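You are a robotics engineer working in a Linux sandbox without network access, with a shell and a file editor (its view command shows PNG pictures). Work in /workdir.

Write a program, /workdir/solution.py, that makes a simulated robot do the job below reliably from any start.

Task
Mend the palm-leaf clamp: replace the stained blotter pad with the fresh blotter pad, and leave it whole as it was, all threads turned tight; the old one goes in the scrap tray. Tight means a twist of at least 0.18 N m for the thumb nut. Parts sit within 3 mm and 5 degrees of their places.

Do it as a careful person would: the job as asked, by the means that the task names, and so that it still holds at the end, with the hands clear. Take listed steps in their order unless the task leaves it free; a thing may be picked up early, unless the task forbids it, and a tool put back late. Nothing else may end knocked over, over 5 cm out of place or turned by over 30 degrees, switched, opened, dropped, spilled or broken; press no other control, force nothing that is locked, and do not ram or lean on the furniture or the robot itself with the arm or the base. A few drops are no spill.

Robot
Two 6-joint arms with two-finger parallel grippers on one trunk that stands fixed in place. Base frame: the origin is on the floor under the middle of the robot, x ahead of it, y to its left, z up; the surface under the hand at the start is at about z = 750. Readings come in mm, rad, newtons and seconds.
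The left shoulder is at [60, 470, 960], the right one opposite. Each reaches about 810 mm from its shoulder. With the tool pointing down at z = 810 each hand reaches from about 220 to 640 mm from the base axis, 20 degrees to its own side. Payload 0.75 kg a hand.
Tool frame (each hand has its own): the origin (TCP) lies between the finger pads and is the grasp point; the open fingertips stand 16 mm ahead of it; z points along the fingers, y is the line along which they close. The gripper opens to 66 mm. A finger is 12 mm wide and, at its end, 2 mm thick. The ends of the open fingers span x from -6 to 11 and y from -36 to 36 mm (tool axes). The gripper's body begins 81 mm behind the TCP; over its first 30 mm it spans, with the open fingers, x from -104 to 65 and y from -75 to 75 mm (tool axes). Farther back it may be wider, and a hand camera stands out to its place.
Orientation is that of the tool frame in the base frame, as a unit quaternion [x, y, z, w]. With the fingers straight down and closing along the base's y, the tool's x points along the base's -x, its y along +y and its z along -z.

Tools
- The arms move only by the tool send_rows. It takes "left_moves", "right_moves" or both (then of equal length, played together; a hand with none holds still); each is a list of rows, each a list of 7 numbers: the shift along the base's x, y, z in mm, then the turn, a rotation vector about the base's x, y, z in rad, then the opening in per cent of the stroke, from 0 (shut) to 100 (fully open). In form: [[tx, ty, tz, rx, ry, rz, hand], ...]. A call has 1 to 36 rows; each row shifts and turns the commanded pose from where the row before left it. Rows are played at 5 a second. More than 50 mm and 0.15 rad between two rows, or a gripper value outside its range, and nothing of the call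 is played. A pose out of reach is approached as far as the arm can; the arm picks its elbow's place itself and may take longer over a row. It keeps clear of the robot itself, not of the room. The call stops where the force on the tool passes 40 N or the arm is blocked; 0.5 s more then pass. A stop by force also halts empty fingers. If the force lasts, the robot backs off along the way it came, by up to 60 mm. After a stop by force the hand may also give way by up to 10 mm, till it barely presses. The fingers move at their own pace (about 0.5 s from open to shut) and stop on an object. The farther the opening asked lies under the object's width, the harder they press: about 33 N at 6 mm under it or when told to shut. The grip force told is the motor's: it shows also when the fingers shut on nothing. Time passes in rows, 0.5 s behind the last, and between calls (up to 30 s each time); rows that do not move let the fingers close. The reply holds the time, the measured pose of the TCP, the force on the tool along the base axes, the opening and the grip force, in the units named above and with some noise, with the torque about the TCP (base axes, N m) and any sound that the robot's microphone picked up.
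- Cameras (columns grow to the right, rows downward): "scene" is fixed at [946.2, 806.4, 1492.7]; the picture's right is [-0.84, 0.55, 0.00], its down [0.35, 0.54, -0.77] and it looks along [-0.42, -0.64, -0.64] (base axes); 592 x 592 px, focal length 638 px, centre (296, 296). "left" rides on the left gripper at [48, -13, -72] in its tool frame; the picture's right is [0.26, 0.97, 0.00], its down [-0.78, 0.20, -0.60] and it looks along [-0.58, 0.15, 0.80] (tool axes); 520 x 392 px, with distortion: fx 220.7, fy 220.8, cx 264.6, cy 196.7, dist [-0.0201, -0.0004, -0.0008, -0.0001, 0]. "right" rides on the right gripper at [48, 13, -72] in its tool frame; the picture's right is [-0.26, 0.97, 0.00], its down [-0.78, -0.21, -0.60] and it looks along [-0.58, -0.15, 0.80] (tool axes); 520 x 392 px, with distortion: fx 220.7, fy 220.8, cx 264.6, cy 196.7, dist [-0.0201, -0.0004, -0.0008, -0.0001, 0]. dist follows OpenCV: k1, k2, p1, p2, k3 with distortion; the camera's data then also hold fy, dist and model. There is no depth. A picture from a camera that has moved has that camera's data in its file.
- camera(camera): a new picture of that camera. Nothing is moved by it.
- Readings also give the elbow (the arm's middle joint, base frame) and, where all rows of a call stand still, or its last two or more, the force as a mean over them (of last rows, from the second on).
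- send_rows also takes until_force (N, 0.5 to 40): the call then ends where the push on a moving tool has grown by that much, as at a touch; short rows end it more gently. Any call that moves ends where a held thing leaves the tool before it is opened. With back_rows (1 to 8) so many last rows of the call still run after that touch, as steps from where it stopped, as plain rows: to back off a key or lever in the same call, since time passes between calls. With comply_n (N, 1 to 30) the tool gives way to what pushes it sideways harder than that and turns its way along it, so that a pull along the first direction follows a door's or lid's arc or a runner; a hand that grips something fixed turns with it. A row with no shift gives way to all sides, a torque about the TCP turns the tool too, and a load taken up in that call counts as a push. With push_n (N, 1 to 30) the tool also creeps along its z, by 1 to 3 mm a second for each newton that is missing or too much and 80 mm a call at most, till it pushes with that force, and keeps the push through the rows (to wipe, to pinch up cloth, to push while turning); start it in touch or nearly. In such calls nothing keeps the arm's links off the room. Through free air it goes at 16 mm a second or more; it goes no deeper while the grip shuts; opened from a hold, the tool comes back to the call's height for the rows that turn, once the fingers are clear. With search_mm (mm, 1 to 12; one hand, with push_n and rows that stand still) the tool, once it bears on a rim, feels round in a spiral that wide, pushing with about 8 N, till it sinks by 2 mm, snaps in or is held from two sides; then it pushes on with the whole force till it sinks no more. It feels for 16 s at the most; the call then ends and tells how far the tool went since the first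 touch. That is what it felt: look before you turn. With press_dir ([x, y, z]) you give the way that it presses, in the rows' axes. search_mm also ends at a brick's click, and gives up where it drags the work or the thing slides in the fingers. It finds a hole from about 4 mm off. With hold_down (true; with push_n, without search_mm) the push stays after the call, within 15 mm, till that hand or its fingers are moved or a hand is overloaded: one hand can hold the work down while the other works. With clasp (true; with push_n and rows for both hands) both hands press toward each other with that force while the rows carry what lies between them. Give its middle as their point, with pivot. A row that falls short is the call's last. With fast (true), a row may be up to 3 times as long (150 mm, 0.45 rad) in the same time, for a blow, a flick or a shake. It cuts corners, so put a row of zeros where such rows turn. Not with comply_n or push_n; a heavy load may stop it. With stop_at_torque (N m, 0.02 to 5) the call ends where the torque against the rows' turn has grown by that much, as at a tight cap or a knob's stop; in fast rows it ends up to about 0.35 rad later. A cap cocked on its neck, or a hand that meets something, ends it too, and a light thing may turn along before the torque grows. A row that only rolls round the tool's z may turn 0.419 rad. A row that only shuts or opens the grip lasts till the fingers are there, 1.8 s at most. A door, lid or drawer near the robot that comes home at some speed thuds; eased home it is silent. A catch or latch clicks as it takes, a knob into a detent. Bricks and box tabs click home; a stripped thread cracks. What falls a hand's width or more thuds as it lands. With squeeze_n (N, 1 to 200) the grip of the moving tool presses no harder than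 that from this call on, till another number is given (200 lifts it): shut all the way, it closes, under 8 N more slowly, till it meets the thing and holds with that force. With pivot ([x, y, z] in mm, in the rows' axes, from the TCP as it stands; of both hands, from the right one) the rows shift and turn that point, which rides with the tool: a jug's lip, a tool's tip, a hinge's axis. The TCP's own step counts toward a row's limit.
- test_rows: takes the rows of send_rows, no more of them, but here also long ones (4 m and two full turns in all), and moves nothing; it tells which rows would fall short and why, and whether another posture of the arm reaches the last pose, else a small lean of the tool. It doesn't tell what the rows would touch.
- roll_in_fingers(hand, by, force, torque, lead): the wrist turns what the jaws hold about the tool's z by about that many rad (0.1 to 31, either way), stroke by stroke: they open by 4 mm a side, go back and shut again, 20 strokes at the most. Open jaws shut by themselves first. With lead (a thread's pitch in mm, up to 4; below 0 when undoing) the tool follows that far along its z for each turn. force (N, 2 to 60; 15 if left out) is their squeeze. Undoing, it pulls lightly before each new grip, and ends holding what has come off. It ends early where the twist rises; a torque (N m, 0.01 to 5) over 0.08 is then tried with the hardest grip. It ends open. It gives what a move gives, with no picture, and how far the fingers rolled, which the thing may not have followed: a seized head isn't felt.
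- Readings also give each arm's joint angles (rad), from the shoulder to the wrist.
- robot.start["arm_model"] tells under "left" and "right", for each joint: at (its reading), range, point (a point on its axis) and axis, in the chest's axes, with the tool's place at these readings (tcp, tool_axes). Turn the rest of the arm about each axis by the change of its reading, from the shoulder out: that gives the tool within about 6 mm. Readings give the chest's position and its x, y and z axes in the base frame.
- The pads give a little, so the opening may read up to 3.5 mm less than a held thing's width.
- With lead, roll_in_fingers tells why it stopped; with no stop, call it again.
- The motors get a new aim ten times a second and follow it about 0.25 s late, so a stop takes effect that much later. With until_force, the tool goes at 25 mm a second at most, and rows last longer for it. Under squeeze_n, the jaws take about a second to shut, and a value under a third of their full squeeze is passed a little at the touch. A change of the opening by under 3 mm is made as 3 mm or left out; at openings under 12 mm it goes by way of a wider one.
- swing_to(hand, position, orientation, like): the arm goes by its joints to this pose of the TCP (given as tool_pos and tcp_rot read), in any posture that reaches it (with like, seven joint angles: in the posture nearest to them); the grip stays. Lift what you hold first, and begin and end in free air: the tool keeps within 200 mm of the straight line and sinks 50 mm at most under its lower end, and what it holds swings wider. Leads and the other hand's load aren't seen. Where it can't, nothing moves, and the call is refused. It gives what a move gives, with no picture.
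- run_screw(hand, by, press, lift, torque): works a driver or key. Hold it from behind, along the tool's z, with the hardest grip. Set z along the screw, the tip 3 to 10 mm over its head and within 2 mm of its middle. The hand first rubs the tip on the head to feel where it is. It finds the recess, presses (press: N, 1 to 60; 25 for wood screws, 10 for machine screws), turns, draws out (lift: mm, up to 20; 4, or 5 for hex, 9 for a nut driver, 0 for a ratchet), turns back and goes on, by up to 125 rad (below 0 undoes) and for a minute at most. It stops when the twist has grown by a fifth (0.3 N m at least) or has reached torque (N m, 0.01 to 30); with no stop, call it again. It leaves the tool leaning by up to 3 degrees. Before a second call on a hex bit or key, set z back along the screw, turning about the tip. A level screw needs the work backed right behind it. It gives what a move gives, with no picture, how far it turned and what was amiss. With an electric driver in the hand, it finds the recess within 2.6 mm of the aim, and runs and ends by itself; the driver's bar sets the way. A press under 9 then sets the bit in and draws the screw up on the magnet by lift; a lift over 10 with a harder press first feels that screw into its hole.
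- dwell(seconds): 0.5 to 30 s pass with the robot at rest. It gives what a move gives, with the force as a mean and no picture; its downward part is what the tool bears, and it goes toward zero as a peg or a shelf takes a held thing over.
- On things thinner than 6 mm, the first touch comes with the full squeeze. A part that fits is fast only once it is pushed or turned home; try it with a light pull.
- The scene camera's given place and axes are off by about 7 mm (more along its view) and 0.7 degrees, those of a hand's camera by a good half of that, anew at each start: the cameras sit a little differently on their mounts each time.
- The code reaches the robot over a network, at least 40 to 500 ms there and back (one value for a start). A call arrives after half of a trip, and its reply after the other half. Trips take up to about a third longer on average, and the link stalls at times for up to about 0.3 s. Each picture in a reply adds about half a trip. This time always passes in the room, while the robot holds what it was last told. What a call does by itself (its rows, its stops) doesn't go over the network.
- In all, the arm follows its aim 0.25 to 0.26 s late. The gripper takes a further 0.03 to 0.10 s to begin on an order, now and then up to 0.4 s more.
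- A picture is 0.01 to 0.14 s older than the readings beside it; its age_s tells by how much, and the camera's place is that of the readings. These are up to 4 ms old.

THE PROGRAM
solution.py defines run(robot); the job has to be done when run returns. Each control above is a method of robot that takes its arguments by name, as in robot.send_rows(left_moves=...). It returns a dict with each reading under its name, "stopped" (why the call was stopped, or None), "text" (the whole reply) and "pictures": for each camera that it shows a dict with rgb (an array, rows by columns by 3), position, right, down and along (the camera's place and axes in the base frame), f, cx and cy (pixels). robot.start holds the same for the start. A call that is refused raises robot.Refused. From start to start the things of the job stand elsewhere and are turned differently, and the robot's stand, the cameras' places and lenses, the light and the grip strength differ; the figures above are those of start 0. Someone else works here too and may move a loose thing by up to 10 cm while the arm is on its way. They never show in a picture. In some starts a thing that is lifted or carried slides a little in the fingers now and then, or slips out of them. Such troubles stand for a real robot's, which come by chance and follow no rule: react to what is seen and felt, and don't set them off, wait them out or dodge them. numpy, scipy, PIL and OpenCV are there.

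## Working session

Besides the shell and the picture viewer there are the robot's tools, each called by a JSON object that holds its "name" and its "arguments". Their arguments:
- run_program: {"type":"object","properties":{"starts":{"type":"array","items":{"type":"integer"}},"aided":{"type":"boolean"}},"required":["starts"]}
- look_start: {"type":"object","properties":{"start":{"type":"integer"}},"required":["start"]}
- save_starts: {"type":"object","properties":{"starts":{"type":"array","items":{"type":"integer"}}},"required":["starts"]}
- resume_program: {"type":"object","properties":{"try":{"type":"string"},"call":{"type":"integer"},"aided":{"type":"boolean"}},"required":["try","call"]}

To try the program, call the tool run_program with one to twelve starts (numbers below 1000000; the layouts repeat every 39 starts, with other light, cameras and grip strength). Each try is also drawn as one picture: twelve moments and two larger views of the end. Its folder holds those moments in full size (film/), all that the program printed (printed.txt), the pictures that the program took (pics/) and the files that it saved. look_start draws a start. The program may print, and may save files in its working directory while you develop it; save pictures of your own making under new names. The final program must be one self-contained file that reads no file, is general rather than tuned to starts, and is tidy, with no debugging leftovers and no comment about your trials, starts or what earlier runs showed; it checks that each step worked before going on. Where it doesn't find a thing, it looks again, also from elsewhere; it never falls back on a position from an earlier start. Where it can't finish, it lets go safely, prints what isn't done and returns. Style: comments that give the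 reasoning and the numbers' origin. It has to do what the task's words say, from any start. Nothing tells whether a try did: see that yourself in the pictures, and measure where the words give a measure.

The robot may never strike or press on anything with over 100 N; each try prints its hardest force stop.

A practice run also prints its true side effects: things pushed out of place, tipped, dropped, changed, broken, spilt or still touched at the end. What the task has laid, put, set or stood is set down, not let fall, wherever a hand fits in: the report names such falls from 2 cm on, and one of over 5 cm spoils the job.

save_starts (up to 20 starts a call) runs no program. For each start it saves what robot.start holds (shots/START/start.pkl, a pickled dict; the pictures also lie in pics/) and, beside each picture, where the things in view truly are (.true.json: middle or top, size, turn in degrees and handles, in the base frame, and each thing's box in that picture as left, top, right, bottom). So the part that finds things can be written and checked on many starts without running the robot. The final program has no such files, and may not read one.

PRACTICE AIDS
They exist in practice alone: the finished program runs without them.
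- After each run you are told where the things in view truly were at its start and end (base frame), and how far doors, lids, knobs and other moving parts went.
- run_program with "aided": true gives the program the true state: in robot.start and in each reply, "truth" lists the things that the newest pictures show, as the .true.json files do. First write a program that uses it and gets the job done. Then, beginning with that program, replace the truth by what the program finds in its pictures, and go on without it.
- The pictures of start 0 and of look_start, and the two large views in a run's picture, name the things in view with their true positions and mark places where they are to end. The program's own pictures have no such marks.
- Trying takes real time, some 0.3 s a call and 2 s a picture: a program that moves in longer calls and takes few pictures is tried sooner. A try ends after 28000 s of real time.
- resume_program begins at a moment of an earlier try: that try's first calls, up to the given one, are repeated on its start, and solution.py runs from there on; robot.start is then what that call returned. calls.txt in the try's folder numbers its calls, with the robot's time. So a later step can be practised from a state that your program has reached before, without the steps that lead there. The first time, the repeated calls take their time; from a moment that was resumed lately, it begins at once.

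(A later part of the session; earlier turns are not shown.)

View /workdir/v/a.png

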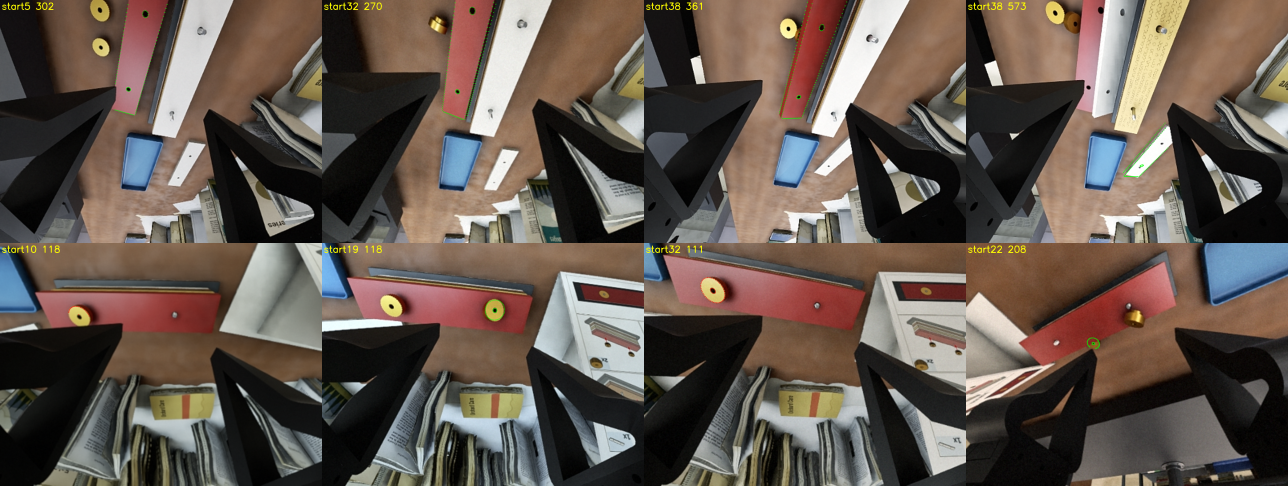

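```bash
cd /workdir && wc -l dev/*.py && cat dev/build.sh
```

```text
    14 dev/an10.py
    10 dev/an11.py
    19 dev/an2.py
    30 dev/an3.py
    17 dev/an4.py
    21 dev/an5.py
    21 dev/an6.py
    27 dev/an7.py
    10 dev/an8.py
    20 dev/an9.py
    64 dev/arm1.py
    78 dev/arm2.py
    37 dev/base0.py
    45 dev/chaos.py
    33 dev/e1.py
    38 dev/e2.py
    36 dev/e3.py
    34 dev/e4.py
    17 dev/e5.py
    31 dev/e6.py
    18 dev/e7.py
    20 dev/ev.py
    14 dev/fell.py
    62 dev/fing.py
   136 dev/hooks.py
    25 dev/kin0.py
    23 dev/maps.py
    78 dev/mock.py
    16 dev/mont.py
    18 dev/mt.py
    17 dev/mv.py
   124 dev/p1_geo.py
   447 dev/p2_vis.py
   397 dev/p3_arm.py
   739 dev/p4_job.py
    13 dev/pics.py
     9 dev/plot.py
    17 dev/pp.py
    53 dev/rp.py
    11 dev/rq.py
    10 dev/smoke.py
  1707 dev/sol.py
    13 dev/t1.py
    11 dev/tq.py
    35 dev/vis0.py
    79 dev/vis1.py
    68 dev/x1.py
    26 dev/x2.py
    34 dev/x3.py
    11 dev/x4.py
    13 dev/z1.py
  4846 total
#!/bin/bash
cd /workdir
cat dev/p1_geo.py dev/p2_vis.py dev/p3_arm.py dev/p4_job.py > dev/sol.py
if [ "$1" = final ]; then cp dev/sol.py solution.py; else cat dev/sol.py dev/hooks.py $1 > solution.py; fi
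python -c "import ast;ast.parse(open('solution.py').read())"
```

```bash
cd /workdir && cat dev/p1_geo.py dev/p2_vis.py
```

```text
"""Mend the palm-leaf clamp: swap its stained blotter pad for the fresh one.

The two thumb nuts come off, the plates above the stained pad go onto a pile, the
stained pad goes into the scrap tray, and the clamp is built up again round the
fresh pad.  What only the other arm can reach is passed on by way of the table.

Two things make this hard.  The hand is not where the motors say, so every grip
and every fit is aimed with the hand's own camera, by fitting the known shape of
the thing to the edges in the picture.  And the joints are soft and sticky, so the
commands are led by a model of sag and friction that is learnt as the arm moves.

Lengths are in mm and angles in rad; poses are 4 x 4 matrices in the base frame.
"""
import cv2
import numpy as np
from scipy.spatial.transform import Rotation

TABLE = 750.0

# The clamp: a bed with two posts, on which plates with two holes are stacked.
LENGTH = 250.0              # of every plate
BED = (290.0, 70.0, 15.0)
POST_AT = 65.0              # posts and holes lie this far either side of the middle
POST_TOP = 93.0             # over the table
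POST_RADIUS, POST_FLAT = 3.0, 2.2     # radii of a post and of its top within the chamfer
HOLE_RADIUS = 4.2
NUT_RADIUS, NUT_HEIGHT, BORE_RADIUS = 13.8, 16.0, 2.8
PITCH = 1.0                 # of the thread
THREAD_TURNS = 5.5          # from tight to free
TRAY = (290.0, 100.0, 22.0)
TRAY_FLOOR = 4.0

# The hand and the arm.
STROKE = 66.0               # the gripper's full opening
TIP = 16.6                  # the fingertips stand this far ahead of the TCP
WRIST = 199.7               # from the wrist's centre to the TCP
FULL_REACH = 596.0          # shoulder to wrist; at 606 the elbow is straight
EASY_REACH = 578.0          # beyond this the nearly straight arm is hard to steer
LEAST_REACH = 280.0         # at 257 the elbow folds no further
UP = np.array([0.0, 0.0, 1.0])


class Mishap(Exception):
    """A step went wrong in a way that is worth another go."""


class Failure(Exception):
    """The job can't be finished."""


# ---------------------------------------------------------------- geometry

def rot(vector):
    return cv2.Rodrigues(np.array(vector, float))[0]


def rotvec(R):
    return Rotation.from_matrix(R).as_rotvec()


def pose(R=np.eye(3), p=(0, 0, 0)):
    T = np.eye(4)
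    T[:3, :3], T[:3, 3] = R, p
    return T


def inverse(T):
    return pose(T[:3, :3].T, -T[:3, :3].T @ T[:3, 3])


def apply(T, points):
    return np.asarray(points, float) @ T[:3, :3].T + T[:3, 3]


def twist(x):
    return pose(rot(x[3:]), x[:3])


def untwist(T):
    return np.r_[T[:3, 3], rotvec(T[:3, :3])]


def flat(x, y, z, yaw):
    return pose(rot(yaw * UP), (x, y, z))


def yaw_of(T):
    return np.arctan2(T[1, 0], T[0, 0])


def raised(T, height):
    return pose(p=height * UP) @ T


def turned(T, point, angle):
    """The pose turned about the vertical through the point."""
    R = rot(angle * UP)
    return pose(R, point - R @ point) @ T


def upright(T):
    return T[2, 2] < -0.9999


def between(A, B, share):
    turn = rotvec(B[:3, :3] @ A[:3, :3].T)
    return pose(rot(share * turn) @ A[:3, :3], A[:3, 3] + share * (B[:3, 3] - A[:3, 3]))


def apart(A, B):
    """Distance and angle between two poses."""
    return np.linalg.norm(A[:3, 3] - B[:3, 3]), np.linalg.norm(rotvec(A[:3, :3].T @ B[:3, :3]))


def hand_pose(point, heading, lean=0.0, ahead=0.0):
    """The hand pointing down, its camera looking toward heading and its fingers leaning that
    way.  They close level, across the heading; point lies on their axis, ahead of the TCP."""
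    R = rot(heading * UP) @ np.diag([-1.0, 1.0, -1.0]) @ rot([0, -lean, 0])
    return pose(R, point - ahead * R[:, 2])


def ramp(x, zero, one):
    return np.clip((x - zero) / (one - zero), 0, 1)


# ---------------------------------------------------------------- shapes

class Shape:
    """Points along a thing's edges with their directions, and the boxes that can hide them.
    The origin is the middle of the underside, and x runs along the thing."""

    def __init__(self, tolerance=1.0):
        self.lines, self.boxes = [], []
        self.tolerance = tolerance      # pixels by which an edge may miss and still count as met

    def line(self, a, b, weight=1.0, spacing=4.0):
        a, b = np.array(a, float), np.array(b, float)
        length = np.linalg.norm(b - a)
        along = (b - a) / length
        steps = np.linspace(3, length - 3, max(2, int(length / spacing)))[:, None]    # corners are blurred
        self.lines.append((a + steps * along, np.tile(along, (len(steps), 1)), weight))

    def circle(self, centre, radius, count, weight=1.0, start=0.0, span=2 * np.pi):
        angle = start + (np.arange(count) + 0.5) * span / count
        cos, sin, zero = np.cos(angle), np.sin(angle), np.zeros(count)
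        self.lines.append((centre + radius * np.c_[cos, sin, zero], np.c_[-sin, cos, zero], weight))

    def rectangle(self, length, width, z, weight=1.0):
        corners = np.array([(-1, -1), (1, -1), (1, 1), (-1, 1), (-1, -1)]) * (length / 2, width / 2)
        for k in range(4):
            self.line((*corners[k], z), (*corners[k + 1], z), weight, 2.5 if k % 2 else 5.0)

    def box(self, length, width, low, high, x=0.0):
        self.boxes.append((np.array([x - length / 2, -width / 2, low]), np.array([x + length / 2, width / 2, high])))

    def seen_from(self, eye):
        """Points, directions, weights and line numbers of what the boxes don't hide."""
        points, along = (np.vstack([line[k] for line in self.lines]) for k in (0, 1))
        number = np.concatenate([[k] * len(line[0]) for k, line in enumerate(self.lines)])
        weight = np.array([line[2] for line in self.lines])[number]
        ray = eye - points
        ray[np.abs(ray) < 1e-9] = 1e-9
        seen = np.ones(len(points), bool)
        for low, high in self.boxes:
            a, b = (low + 0.05 - points) / ray, (high - 0.05 - points) / ray
            enter, leave = np.minimum(a, b).max(1), np.maximum(a, b).min(1)
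            seen &= (leave <= np.maximum(enter, 0)) | (enter >= 1)
        return points[seen], along[seen], weight[seen], number[seen]


class Thing:
    """A box-shaped thing that is told from the others by its colour."""

    def __init__(self, name, colour, length, width, height):
        self.name, self.colour = name, colour
        self.length, self.width, self.height = length, width, height
        self.pose = None        # where it was last seen
        self.rest = TABLE       # the height of what it lies on
        self.askew = False      # it has fallen, and may lie at any height and tilt
        self.twin = None        # another thing that looks the same

    def face(self):
        """Colour, length, width, foot and top of the part that it is found by."""
        return self.colour, self.length, self.width, 0.0, self.height

    def outline(self, eye):
        """The border of that part's colour, anticlockwise: a side that faces the eye ends at its foot."""
        _, length, width, foot, top = self.face()
        shape = Shape(2.0)
        corners = np.array([(-1, -1), (1, -1), (1, 1), (-1, 1), (-1, -1)]) * (length / 2, width / 2)
        for a, b in zip(corners, corners[1:]):
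            middle = (a + b) / 2
            z = foot if (eye[:2] - middle) @ middle > 0 else top
            shape.line((*a, z), (*b, z), spacing=3.0 if a[0] == b[0] else 6.0)
        return shape

    def shape(self, eye):
        shape = Shape()
        shape.rectangle(self.length, self.width, self.height)
        shape.rectangle(self.length, self.width, 0.0, 0.3)     # the foot is soft with shadow
        shape.box(self.length, self.width, 0.0, self.height)
        return shape

    def corners(self):
        return np.array([(x * self.length / 2, y * self.width / 2, z * self.height)
                         for x in (-1, 1) for y in (-1, 1) for z in (0, 1)])

    def middle(self):
        return apply(self.pose, (0, 0, self.height / 2))

    def meets(self, points):
        """For each point, whether it comes within 2 mm of the thing."""
        local = apply(inverse(self.pose), points)
        return np.any([np.all((local > low - 2) & (local < high + 2), 1) for low, high in self.shape(UP).boxes], 0)


class Tray(Thing):
    def meets(self, points):
        over_floor = np.all(np.abs(apply(inverse(self.pose), points)[:, :2]) < np.divide(TRAY[:2], 2) - 6, 1)
        return super().meets(points) & ~over_floor


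class Plate(Thing):
    def __init__(self, name, colour, width, height):
        super().__init__(name, colour, LENGTH, width, height)

    def shape(self, eye):
        shape = super().shape(eye)
        for x in (-POST_AT, POST_AT):
            shape.circle((x, 0, self.height), HOLE_RADIUS, 12)
        return shape


class Nut(Thing):
    def __init__(self, name, post):
        super().__init__(name, "yellow", 2 * NUT_RADIUS, 2 * NUT_RADIUS, NUT_HEIGHT)
        self.post = post        # where its post stands along the clamp
        self.turns = 0.0        # how far it is undone

    def outline(self, eye):
        shape = Shape(1.7)                                      # the rim is knurled
        shape.circle((0, 0, NUT_HEIGHT), NUT_RADIUS, 48)        # only the top is yellow; the rim mirrors
        return shape

    def shape(self, eye):
        shape = self.outline(eye)
        shape.circle((0, 0, NUT_HEIGHT), BORE_RADIUS, 12)
        return shape


class Clamp(Thing):
    def __init__(self, plates, nuts):
        super().__init__("clamp", None, BED[0], BED[1], POST_TOP)
        self.plates, self.nuts = plates, nuts       # what is on it now, from the bed up

    def top(self):
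        return BED[2] + sum(plate.height for plate in self.plates)

    def at(self, along, across, height):
        return self.pose @ pose(p=(along, across, height))

    def nut_height(self, nut):
        return TABLE + self.top() + PITCH * np.clip(nut.turns, 0, THREAD_TURNS)

    def place_parts(self):
        """Give what is on the clamp the poses that follow from the clamp's own."""
        z = BED[2]
        for plate in self.plates:
            plate.pose, z = self.at(0, 0, z), z + plate.height
        for nut in self.nuts:
            nut.rest = self.nut_height(nut)
            nut.pose = self.at(nut.post, 0, nut.rest - TABLE)

    def corners(self):
        return super().corners() * (1, 1, 1 + NUT_HEIGHT / POST_TOP * bool(self.nuts))

    def face(self):
        plate = self.plates[-1]
        return plate.colour, LENGTH, plate.width, self.top() - plate.height, self.top()

    def shape(self, eye):
        # The plates have play on the posts, so the top one decides; its edges are the surest to be seen.
        shape = Shape()
        shape.rectangle(BED[0], BED[1], BED[2], 0.3)
        shape.rectangle(BED[0], BED[1], 0.0, 0.15)
        shape.box(BED[0], BED[1], 0.0, BED[2])
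        z = BED[2]
        for plate in self.plates:
            if z == BED[2] or plate.width > self.plates[0].width:
                shape.rectangle(LENGTH, plate.width, z, 0.6 if plate is self.plates[-1] else 0.15)
            shape.rectangle(LENGTH, plate.width, z + plate.height, 1.0 if plate is self.plates[-1] else 0.15)
            shape.box(LENGTH, plate.width, z, z + plate.height)
            z += plate.height
        for nut in self.nuts:
            shape.box(nut.length, nut.width, z, z + NUT_HEIGHT + THREAD_TURNS * PITCH, nut.post)
        for x in self.bare_posts():
            shape.circle((x, 0, z), HOLE_RADIUS, 24)
            shape.box(1.7 * POST_RADIUS, 1.7 * POST_RADIUS, z, POST_TOP, x)
        return shape

    def bare_posts(self):
        return [x for x in (-POST_AT, POST_AT) if all(nut.post != x for nut in self.nuts)]

    def post_outline(self, x, eye):
        """Two lines across the view of the post, and the far side of its chamfer."""
        shape, across = Shape(), np.cross(UP, eye - (x, 0, 0))
        shape.circle((x, 0, POST_TOP - 0.6), POST_RADIUS, 12, start=np.arctan2(across[1], across[0]), span=np.pi)
        for side in POST_RADIUS * np.outer((-1, 1), across / np.linalg.norm(across)):
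            shape.line(side + (x, 0, self.top() - 2), side + (x, 0, POST_TOP + 1), spacing=1.5)
        return shape


# ---------------------------------------------------------------- pictures

# Colours are told by the logarithms r = ln(R / G), b = ln(B / G) and v = mean ln(RGB), of
# which r and b barely change with the light.  Each limit lies between the colour's own
# values and those of the wooden table (r = 0.21, b = -0.18, v = 4.8).
COLOURS = {
    "red": lambda r, b, v: ramp(r + b, 0.1, 0.3) * ramp(r, 0.1, 0.2),
    "white": lambda r, b, v: ramp(b - r, -0.22, -0.1) * ramp(b - r, 0.35, 0.2) * ramp(v, 4.5, 4.9),
    "blue": lambda r, b, v: ramp(b - r, 0.15, 0.35) * ramp(v, 3.4, 3.8),
    "yellow": lambda r, b, v: ramp(r + b, -0.12, -0.24) * ramp(r - b, 0.12, 0.22) * ramp(v, 3.2, 3.5),
    "green": lambda r, b, v: ramp(r + b, -0.04, -0.09) * ramp(np.abs(r - b), 0.3, 0.2) * ramp(v, 3.4, 3.8),
    "wood": lambda r, b, v: ramp(r - b, 0.14, 0.24) * ramp(np.abs(r + b), 0.25, 0.15) * ramp(v, 3.7, 4.0),
}

# One finger in the tool frame, with x counted from the axis that the hand turns about and y from
# its inner face: the three edges that the hand's camera sees (tip, back and outer) and the
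# corners of all that it hides.
FINGER_EDGES = [((6.4, 0, TIP), (-0.2, 0, TIP), 8),
                ((-2.5, 0.33, 13.3), (-23.2, 5.94, -43.3), 20),
                ((8.86, 3.43, 13.8), (15.82, 18.16, -20.7), 20)]
FINGER_HULL = np.array([(8.3, 0, TIP), (-1.3, 0, TIP), (-25.6, 6.6, -50), (-41, 10, -70), (-41, 60, -70),
                        (24, 60, -40), (21, 22, -22), (17.7, 22.1, -25), (8.3, 2.2, TIP)])


class View:
    """One picture of a hand's camera.  Points are given in the camera's frame."""

    def __init__(self, picture, joints, gap):
        self.joints, self.gap = joints, gap
        self.rgb = picture["rgb"].astype("f4")
        self.focus = np.array([picture["f"], picture.get("fy", picture["f"])])
        self.centre = np.array([picture["cx"], picture["cy"]])
        self.lens = picture.get("dist", np.zeros(5))
        log = np.log(cv2.GaussianBlur(self.rgb, (0, 0), 0.8) + 10)
        self.logs = log[..., 0] - log[..., 1], log[..., 2] - log[..., 1], log.mean(2)
        self.clear = np.pad(np.ones(np.subtract(log.shape[:2], 6), "u1"), 3)

    def colour(self, name):
        return COLOURS[name](*self.logs).astype("f4")

    def project(self, points):
        x, y = np.moveaxis(points[..., :2] / np.maximum(points[..., 2:], 1e-3), -1, 0)
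        k1, k2, p1, p2, _ = self.lens
        r2 = np.minimum(x * x + y * y, 4)       # the lens model folds back far outside the picture
        gain = 1 + k1 * r2 + k2 * r2 * r2
        bent = np.stack([x * gain + 2 * p1 * x * y + p2 * (r2 + 2 * x * x),
                         y * gain + 2 * p2 * x * y + p1 * (r2 + 2 * y * y)], -1)
        return np.clip(bent * self.focus + self.centre, -3000, 3000)

    def cover(self, points):
        """Leave out the part of the picture that these points span."""
        hull = cv2.convexHull(self.project(points[points[:, 2] > 2]).round().astype("i4"))
        cv2.fillConvexPoly(self.clear, hull, 0)
        cv2.polylines(self.clear, [hull], True, 0, 7)

    def sample(self, image, pixels, how=cv2.INTER_LINEAR):
        if not pixels.size:
            return np.zeros(pixels.shape[:-1] + image.shape[2:])
        grid = pixels.reshape(len(pixels), -1, 2).astype("f4")
        values = cv2.remap(image, grid, None, how, borderMode=cv2.BORDER_REPLICATE)
        return values.reshape(pixels.shape[:-1] + image.shape[2:])

    def shows(self, points):
        return (points[..., 2] > 15) & (self.sample(self.clear, self.project(points), cv2.INTER_NEAREST) > 0)

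    def from_above(self, colour, camera, xs, ys, z):
        """A map of the level plane at z: +1 where it has the colour, -1 where not, 0 where unseen."""
        x, y = np.meshgrid(xs, ys)
        points = apply(inverse(camera), np.dstack([x, y, np.full_like(x, z)]))
        return (2 * self.sample(self.colour(colour), self.project(points)) - 1) * self.shows(points)

    def edges(self, image, pixels, normals, reach, falling):
        """Offset along each normal, to a fraction of a pixel, and strength of the best edge near by."""
        steps = np.arange(-reach - 1.5, reach + 1.51, 0.5)
        sideways = np.array([-1, 0, 1.0])[:, None] * (normals[:, ::-1] * (-1, 1))[:, None, None]
        grid = pixels[:, None, None] + steps[:, None, None] * normals[:, None, None] + sideways
        profile = self.sample(image, grid, cv2.INTER_CUBIC).mean(2)
        slope = (profile[:, :-4] - profile[:, 4:]) / 2
        slope = np.maximum(slope, 0) if falling else np.linalg.norm(slope, axis=2)
        before, here, after, steps = slope[:, :-2], slope[:, 1:-1], slope[:, 2:], steps[3:-3]
        peaks = here * ((here >= before) & (here >= after))
        best = np.argmax(peaks * (1 - 0.5 * (steps / reach) ** 2), 1)
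        rows = np.arange(len(best))
        a, b, c = before[rows, best], here[rows, best], after[rows, best]
        return steps[best] + 0.25 * np.clip((a - c) / np.minimum(a - 2 * b + c, -1e-6), -1, 1), peaks[rows, best]


def fit(view, shape_from, place, x, prior, image, reaches, falling=False):
    """Move the numbers x until the shape, put into the camera's frame by place(x), lies on the
    picture's edges.  The last six of x are the shape's own, and prior is the inverse covariance
    of x about zero.  With falling, only edges count where the image drops toward the outside.
    Gives x, its inverse covariance, and the shares of the shape's main lines that met an edge:
    of those that tell where it lies lengthwise, and of those that tell it crosswise."""
    for reach in reaches:
        T = place(x)
        eye = inverse(T)[:3, 3]
        shape = shape_from(eye)
        points, along, weight, number = shape.seen_from(eye)
        seen = view.shows(apply(T, points))
        if np.sum(weight[seen] >= 1) < 15:
            return x, prior, np.zeros(2)
        points, along, weight, number = points[seen], along[seen], weight[seen], number[seen]
        pixels = view.project(apply(T, points))
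        tangents = view.project(apply(T, points + 0.1 * along)) - pixels
        normals = tangents[:, ::-1] * (-1, 1) / (np.linalg.norm(tangents, axis=1)[:, None] + 1e-12)
        # Two lines under 3 pixels apart blur into each other.
        blurred = (np.abs(pixels[:, None] - pixels).sum(2) + 1e3 * (number[:, None] == number)).min(1) < 3
        main, weight = weight >= 1, weight * np.where(blurred, 0.1, 1.0)
        offset, strength = view.edges(image, pixels, normals, reach, falling)
        sharp = np.clip(strength / (0.2 if falling else 12.0), 0, 1) ** 2
        found = pixels + offset[:, None] * normals

        def misses(x):
            return ((view.project(apply(place(x), points)) - found) * normals).sum(1)

        miss = misses(x)
        J = np.array([(misses(x + 1e-5 * unit) - miss) / 1e-5 for unit in np.eye(len(x))]).T
        for scale in (0.6, 0.4, 0.3, 0.25):     # stray edges are weighed down step by step
            w = weight * sharp / (1 + (miss / (scale * reach)) ** 2) ** 2
            information = J.T @ (J * w[:, None]) + prior
            step = -np.linalg.solve(information, J.T @ (w * miss) + prior @ x)
            x, miss = x + step, miss + J @ step
    say = np.abs(J[:, -6:-4]) * (main * weight)[:, None]
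    met = (np.abs(miss) < shape.tolerance + 1.5 * blurred) & (sharp > 0.1)
    return x, information, met @ say / (say.sum(0) + 0.05)


def match(view, thing, place, x, prior, expected=None):
    """Fit first to the border of the thing's colour, which can't be mistaken from far off, then
    to all its edges, which are exact but lie close together.  A long thing's far end hardly tells
    where it lies lengthwise, and the near hole draws the fit in from 2 mm only, so several starts
    are tried, also round the expected x.  Gives x, its inverse covariance and a score up to 1."""
    name, length, width, _, top = thing.face()
    colour = cv2.GaussianBlur(view.colour(name), (0, 0), 0.7)
    x = fit(view, thing.outline, place, x, prior / 4, colour, (24, 12, 6, 4), True)[0]
    lengthwise, starts, fits = np.eye(len(x))[-6], [x], []
    if expected is not None:
        starts += [expected, x + (expected - x) * lengthwise]
    for shift in [0] if isinstance(thing, Nut) else [0, -3, 3, -6, 6, -10, 10]:
        for start in starts:
            fits.append(fit(view, thing.shape, place, start + shift * lengthwise, prior, view.rgb, (4, 3, 2, 2)))
        if max(shares.min() for *_, shares in fits) > 0.9:
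            break
    x, information, shares = max(fits, key=lambda f: f[2].mean() - f[0] @ prior @ f[0] / 400)
    # All plates have the same edges; only the colour tells which one it is.
    face = apply(place(x), [(a * length, b * width, top) for a in np.linspace(-0.35, 0.35, 15) for b in (-0.3, 0, 0.3)])
    hues = np.r_[view.sample(colour, view.project(face))[view.shows(face)], 0.5]
    return x, information, min(shares.mean(), 0.4 + hues.mean())


def contrast(view, image, T, shape, offsets):
    """For each offset, the contrast along the shape's lines; as a root, so that a faint edge
    all along outweighs a glint."""
    points, along, _, _ = shape.seen_from(inverse(T)[:3, 3])
    if view.shows(apply(T, points)).mean() < 0.7:
        return -np.linalg.norm(offsets, axis=1)
    tangents = view.project(apply(T, points + 0.1 * along)) - view.project(apply(T, points))
    normals = tangents[:, ::-1] * (-1, 1) / np.linalg.norm(tangents, axis=1)[:, None]
    pixels = view.project(apply(T, points + offsets[:, None]))
    step = np.atleast_3d(view.sample(image, pixels + normals) - view.sample(image, pixels - normals))
    return np.sqrt(np.linalg.norm(step, axis=2)).mean(1)


def on_posts(view, camera, clamp):
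    """The clamp's pose, moved so that its posts lie where the picture shows them: the plates,
    which give most of its edges, have 1.3 mm of play.  The far post only tells the turn."""
    T = inverse(camera) @ clamp.pose
    eye = inverse(T)[:3, 3]
    x, *others = sorted(clamp.bare_posts(), key=lambda x: abs(x - eye[0]))
    steps = np.linspace(-3, 3, 61)
    grid = np.array([(dx, dy, 0) for dx in steps for dy in steps])
    if np.hypot(eye[0] - x, eye[1]) < 0.3 * (eye[2] - POST_TOP):
        # End on, it shows the two rims of its chamfer; an even grey within tells them from the hole's rim.
        rims = Shape()
        rims.circle((x, 0, POST_TOP), POST_FLAT, 20)
        rims.circle((x, 0, POST_TOP - 1), POST_RADIUS + 0.2, 20)
        within = grid[np.linalg.norm(grid, axis=1) < 0.7 * POST_FLAT][::17] + (x, 0, POST_TOP)
        uneven = view.sample(view.rgb, view.project(apply(T, within + grid[:, None]))).std(1)
        score = contrast(view, view.rgb, T, rims, grid) - np.sqrt(np.linalg.norm(uneven, axis=1))
    else:       # aslant it glints, and only its want of colour gives a clean outline
        score = contrast(view, np.minimum(view.logs[0], 0.6), T, clamp.post_outline(x, eye), grid)
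    near, turn = grid[score.argmax()], 0.0
    if others and POST_TOP - clamp.top() > 10:
        line = np.outer(steps, (0, 1, 0)) + (near[0], 0, 0)
        far = line[contrast(view, view.rgb, T, clamp.post_outline(others[0], eye), line).argmax()]
        turn = (far[1] - near[1]) / (others[0] - x)
    return clamp.pose @ flat(x + near[0], near[1], 0, turn) @ pose(p=(-x, 0, 0))


def candidates(view, camera, thing, rest, around, radius, yaws):
    """The three likeliest poses within the radius where a patch of the thing's colour and size lies flat."""
    colour, length, width, _, top = thing.face()
    cell = 1.0 if length < 50 else 2.0
    half = int((length / 2 + 14) / cell)
    steps = cell * np.arange(-half - int(radius / cell), half + int(radius / cell) + 1)
    seen = view.from_above(colour, camera, around[0] + steps, around[1] + steps, rest + top).astype("f4")
    x, y = np.meshgrid(*[cell * np.arange(-half, half + 1)] * 2)
    inner = steps[half:-half]
    scores = []
    for yaw in yaws:
        along, across = x * np.cos(yaw) + y * np.sin(yaw), y * np.cos(yaw) - x * np.sin(yaw)
        beyond = np.maximum(np.abs(along) - length / 2, np.abs(across) - width / 2)
        if isinstance(thing, Nut):
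            beyond = np.hypot(x, y) - NUT_RADIUS
        inside, border = beyond < 0, (beyond > 2) & (beyond < 10)
        # A perfect patch scores 1.6; a wide sheet of the same colour only 0.4.
        pattern = (inside / inside.sum() - 0.6 * border / border.sum()).astype("f4")
        scores.append(cv2.matchTemplate(seen, pattern, cv2.TM_CCORR))
    score = np.max(scores, 0) - 0.05 * np.hypot(*np.meshgrid(inner, inner)) / radius
    poses = []
    for _ in range(3):
        row, column = np.unravel_index(score.argmax(), score.shape)
        if score[row, column] < 0.3:
            break
        yaw = yaws[np.argmax([layer[row, column] for layer in scores])]
        poses.append(flat(around[0] + inner[column], around[1] + inner[row], rest, yaw))
        score[np.hypot(*np.meshgrid(inner - inner[column], inner - inner[row])) < 0.3 * length + 15] = 0
    return poses


def find_mount(views, nominal):
    """The camera's true pose in the tool frame, from where the fingers stand in its pictures.
    Nothing else is black in all of them."""
    view, grey = views[0], np.max([view.rgb.mean(2) for view in views], 0)
    points, normals = [], []
    for side in (-1, 1):
        inside = view.project(apply(inverse(nominal), (2, side * (view.gap / 2 + 5), -10)))
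        for a, b, count in FINGER_EDGES:
            points.append((np.linspace(a, b, count) + (0, view.gap / 2, 0)) * (1, side, 1))
            pixels = view.project(apply(inverse(nominal), points[-1]))
            across = np.gradient(pixels, axis=0)[:, ::-1] * (-1, 1)
            normals.append(across * (np.sign(((inside - pixels) * across).sum(1)) / np.linalg.norm(across, axis=1))[:, None])
    points, normals = np.vstack(points), np.vstack(normals)

    def mount(x):
        return pose(p=x[:3]) @ nominal @ pose(rot(x[3:]))

    # Of all shifts, begin with the one that has black 4 pixels inside the edges and light outside.
    shifts = np.stack(np.meshgrid(*[np.arange(-14, 15, 2.0)] * 3), -1).reshape(-1, 3)
    pixels, light = view.project(apply(inverse(nominal), points - shifts[:, None])), ramp(grey, 45, 90).astype("f4")
    score = (view.sample(light, pixels - 4 * normals) - view.sample(light, pixels + 4 * normals)).mean(1)
    x = np.r_[shifts[score.argmax()], np.zeros(3)]
    prior = np.diag(1 / np.repeat([3.5, 0.004], 3) ** 2)      # how far the mounts are said to be off
    for reach in (6, 3, 2.5):
        pixels = view.project(apply(inverse(mount(x)), points))
        offset, strength = view.edges(grey, pixels, normals, reach, True)
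        found = pixels + offset[:, None] * normals

        def misses(x):
            return ((view.project(apply(inverse(mount(x)), points)) - found) * normals).sum(1)

        for _ in range(4):
            miss = misses(x)
            J = np.array([(misses(x + 1e-5 * unit) - miss) / 1e-5 for unit in np.eye(6)]).T
            w = 8 * (strength > 5) / (1 + (6 * miss / reach) ** 2)
            x = x - np.linalg.solve(J.T @ (J * w[:, None]) + prior, J.T @ (w * miss) + prior @ x)
    if np.mean((np.abs(miss) < 1) & (strength > 5)) < 0.8:
        raise Mishap("the fingers aren't made out in the pictures")
    return mount(x)
```

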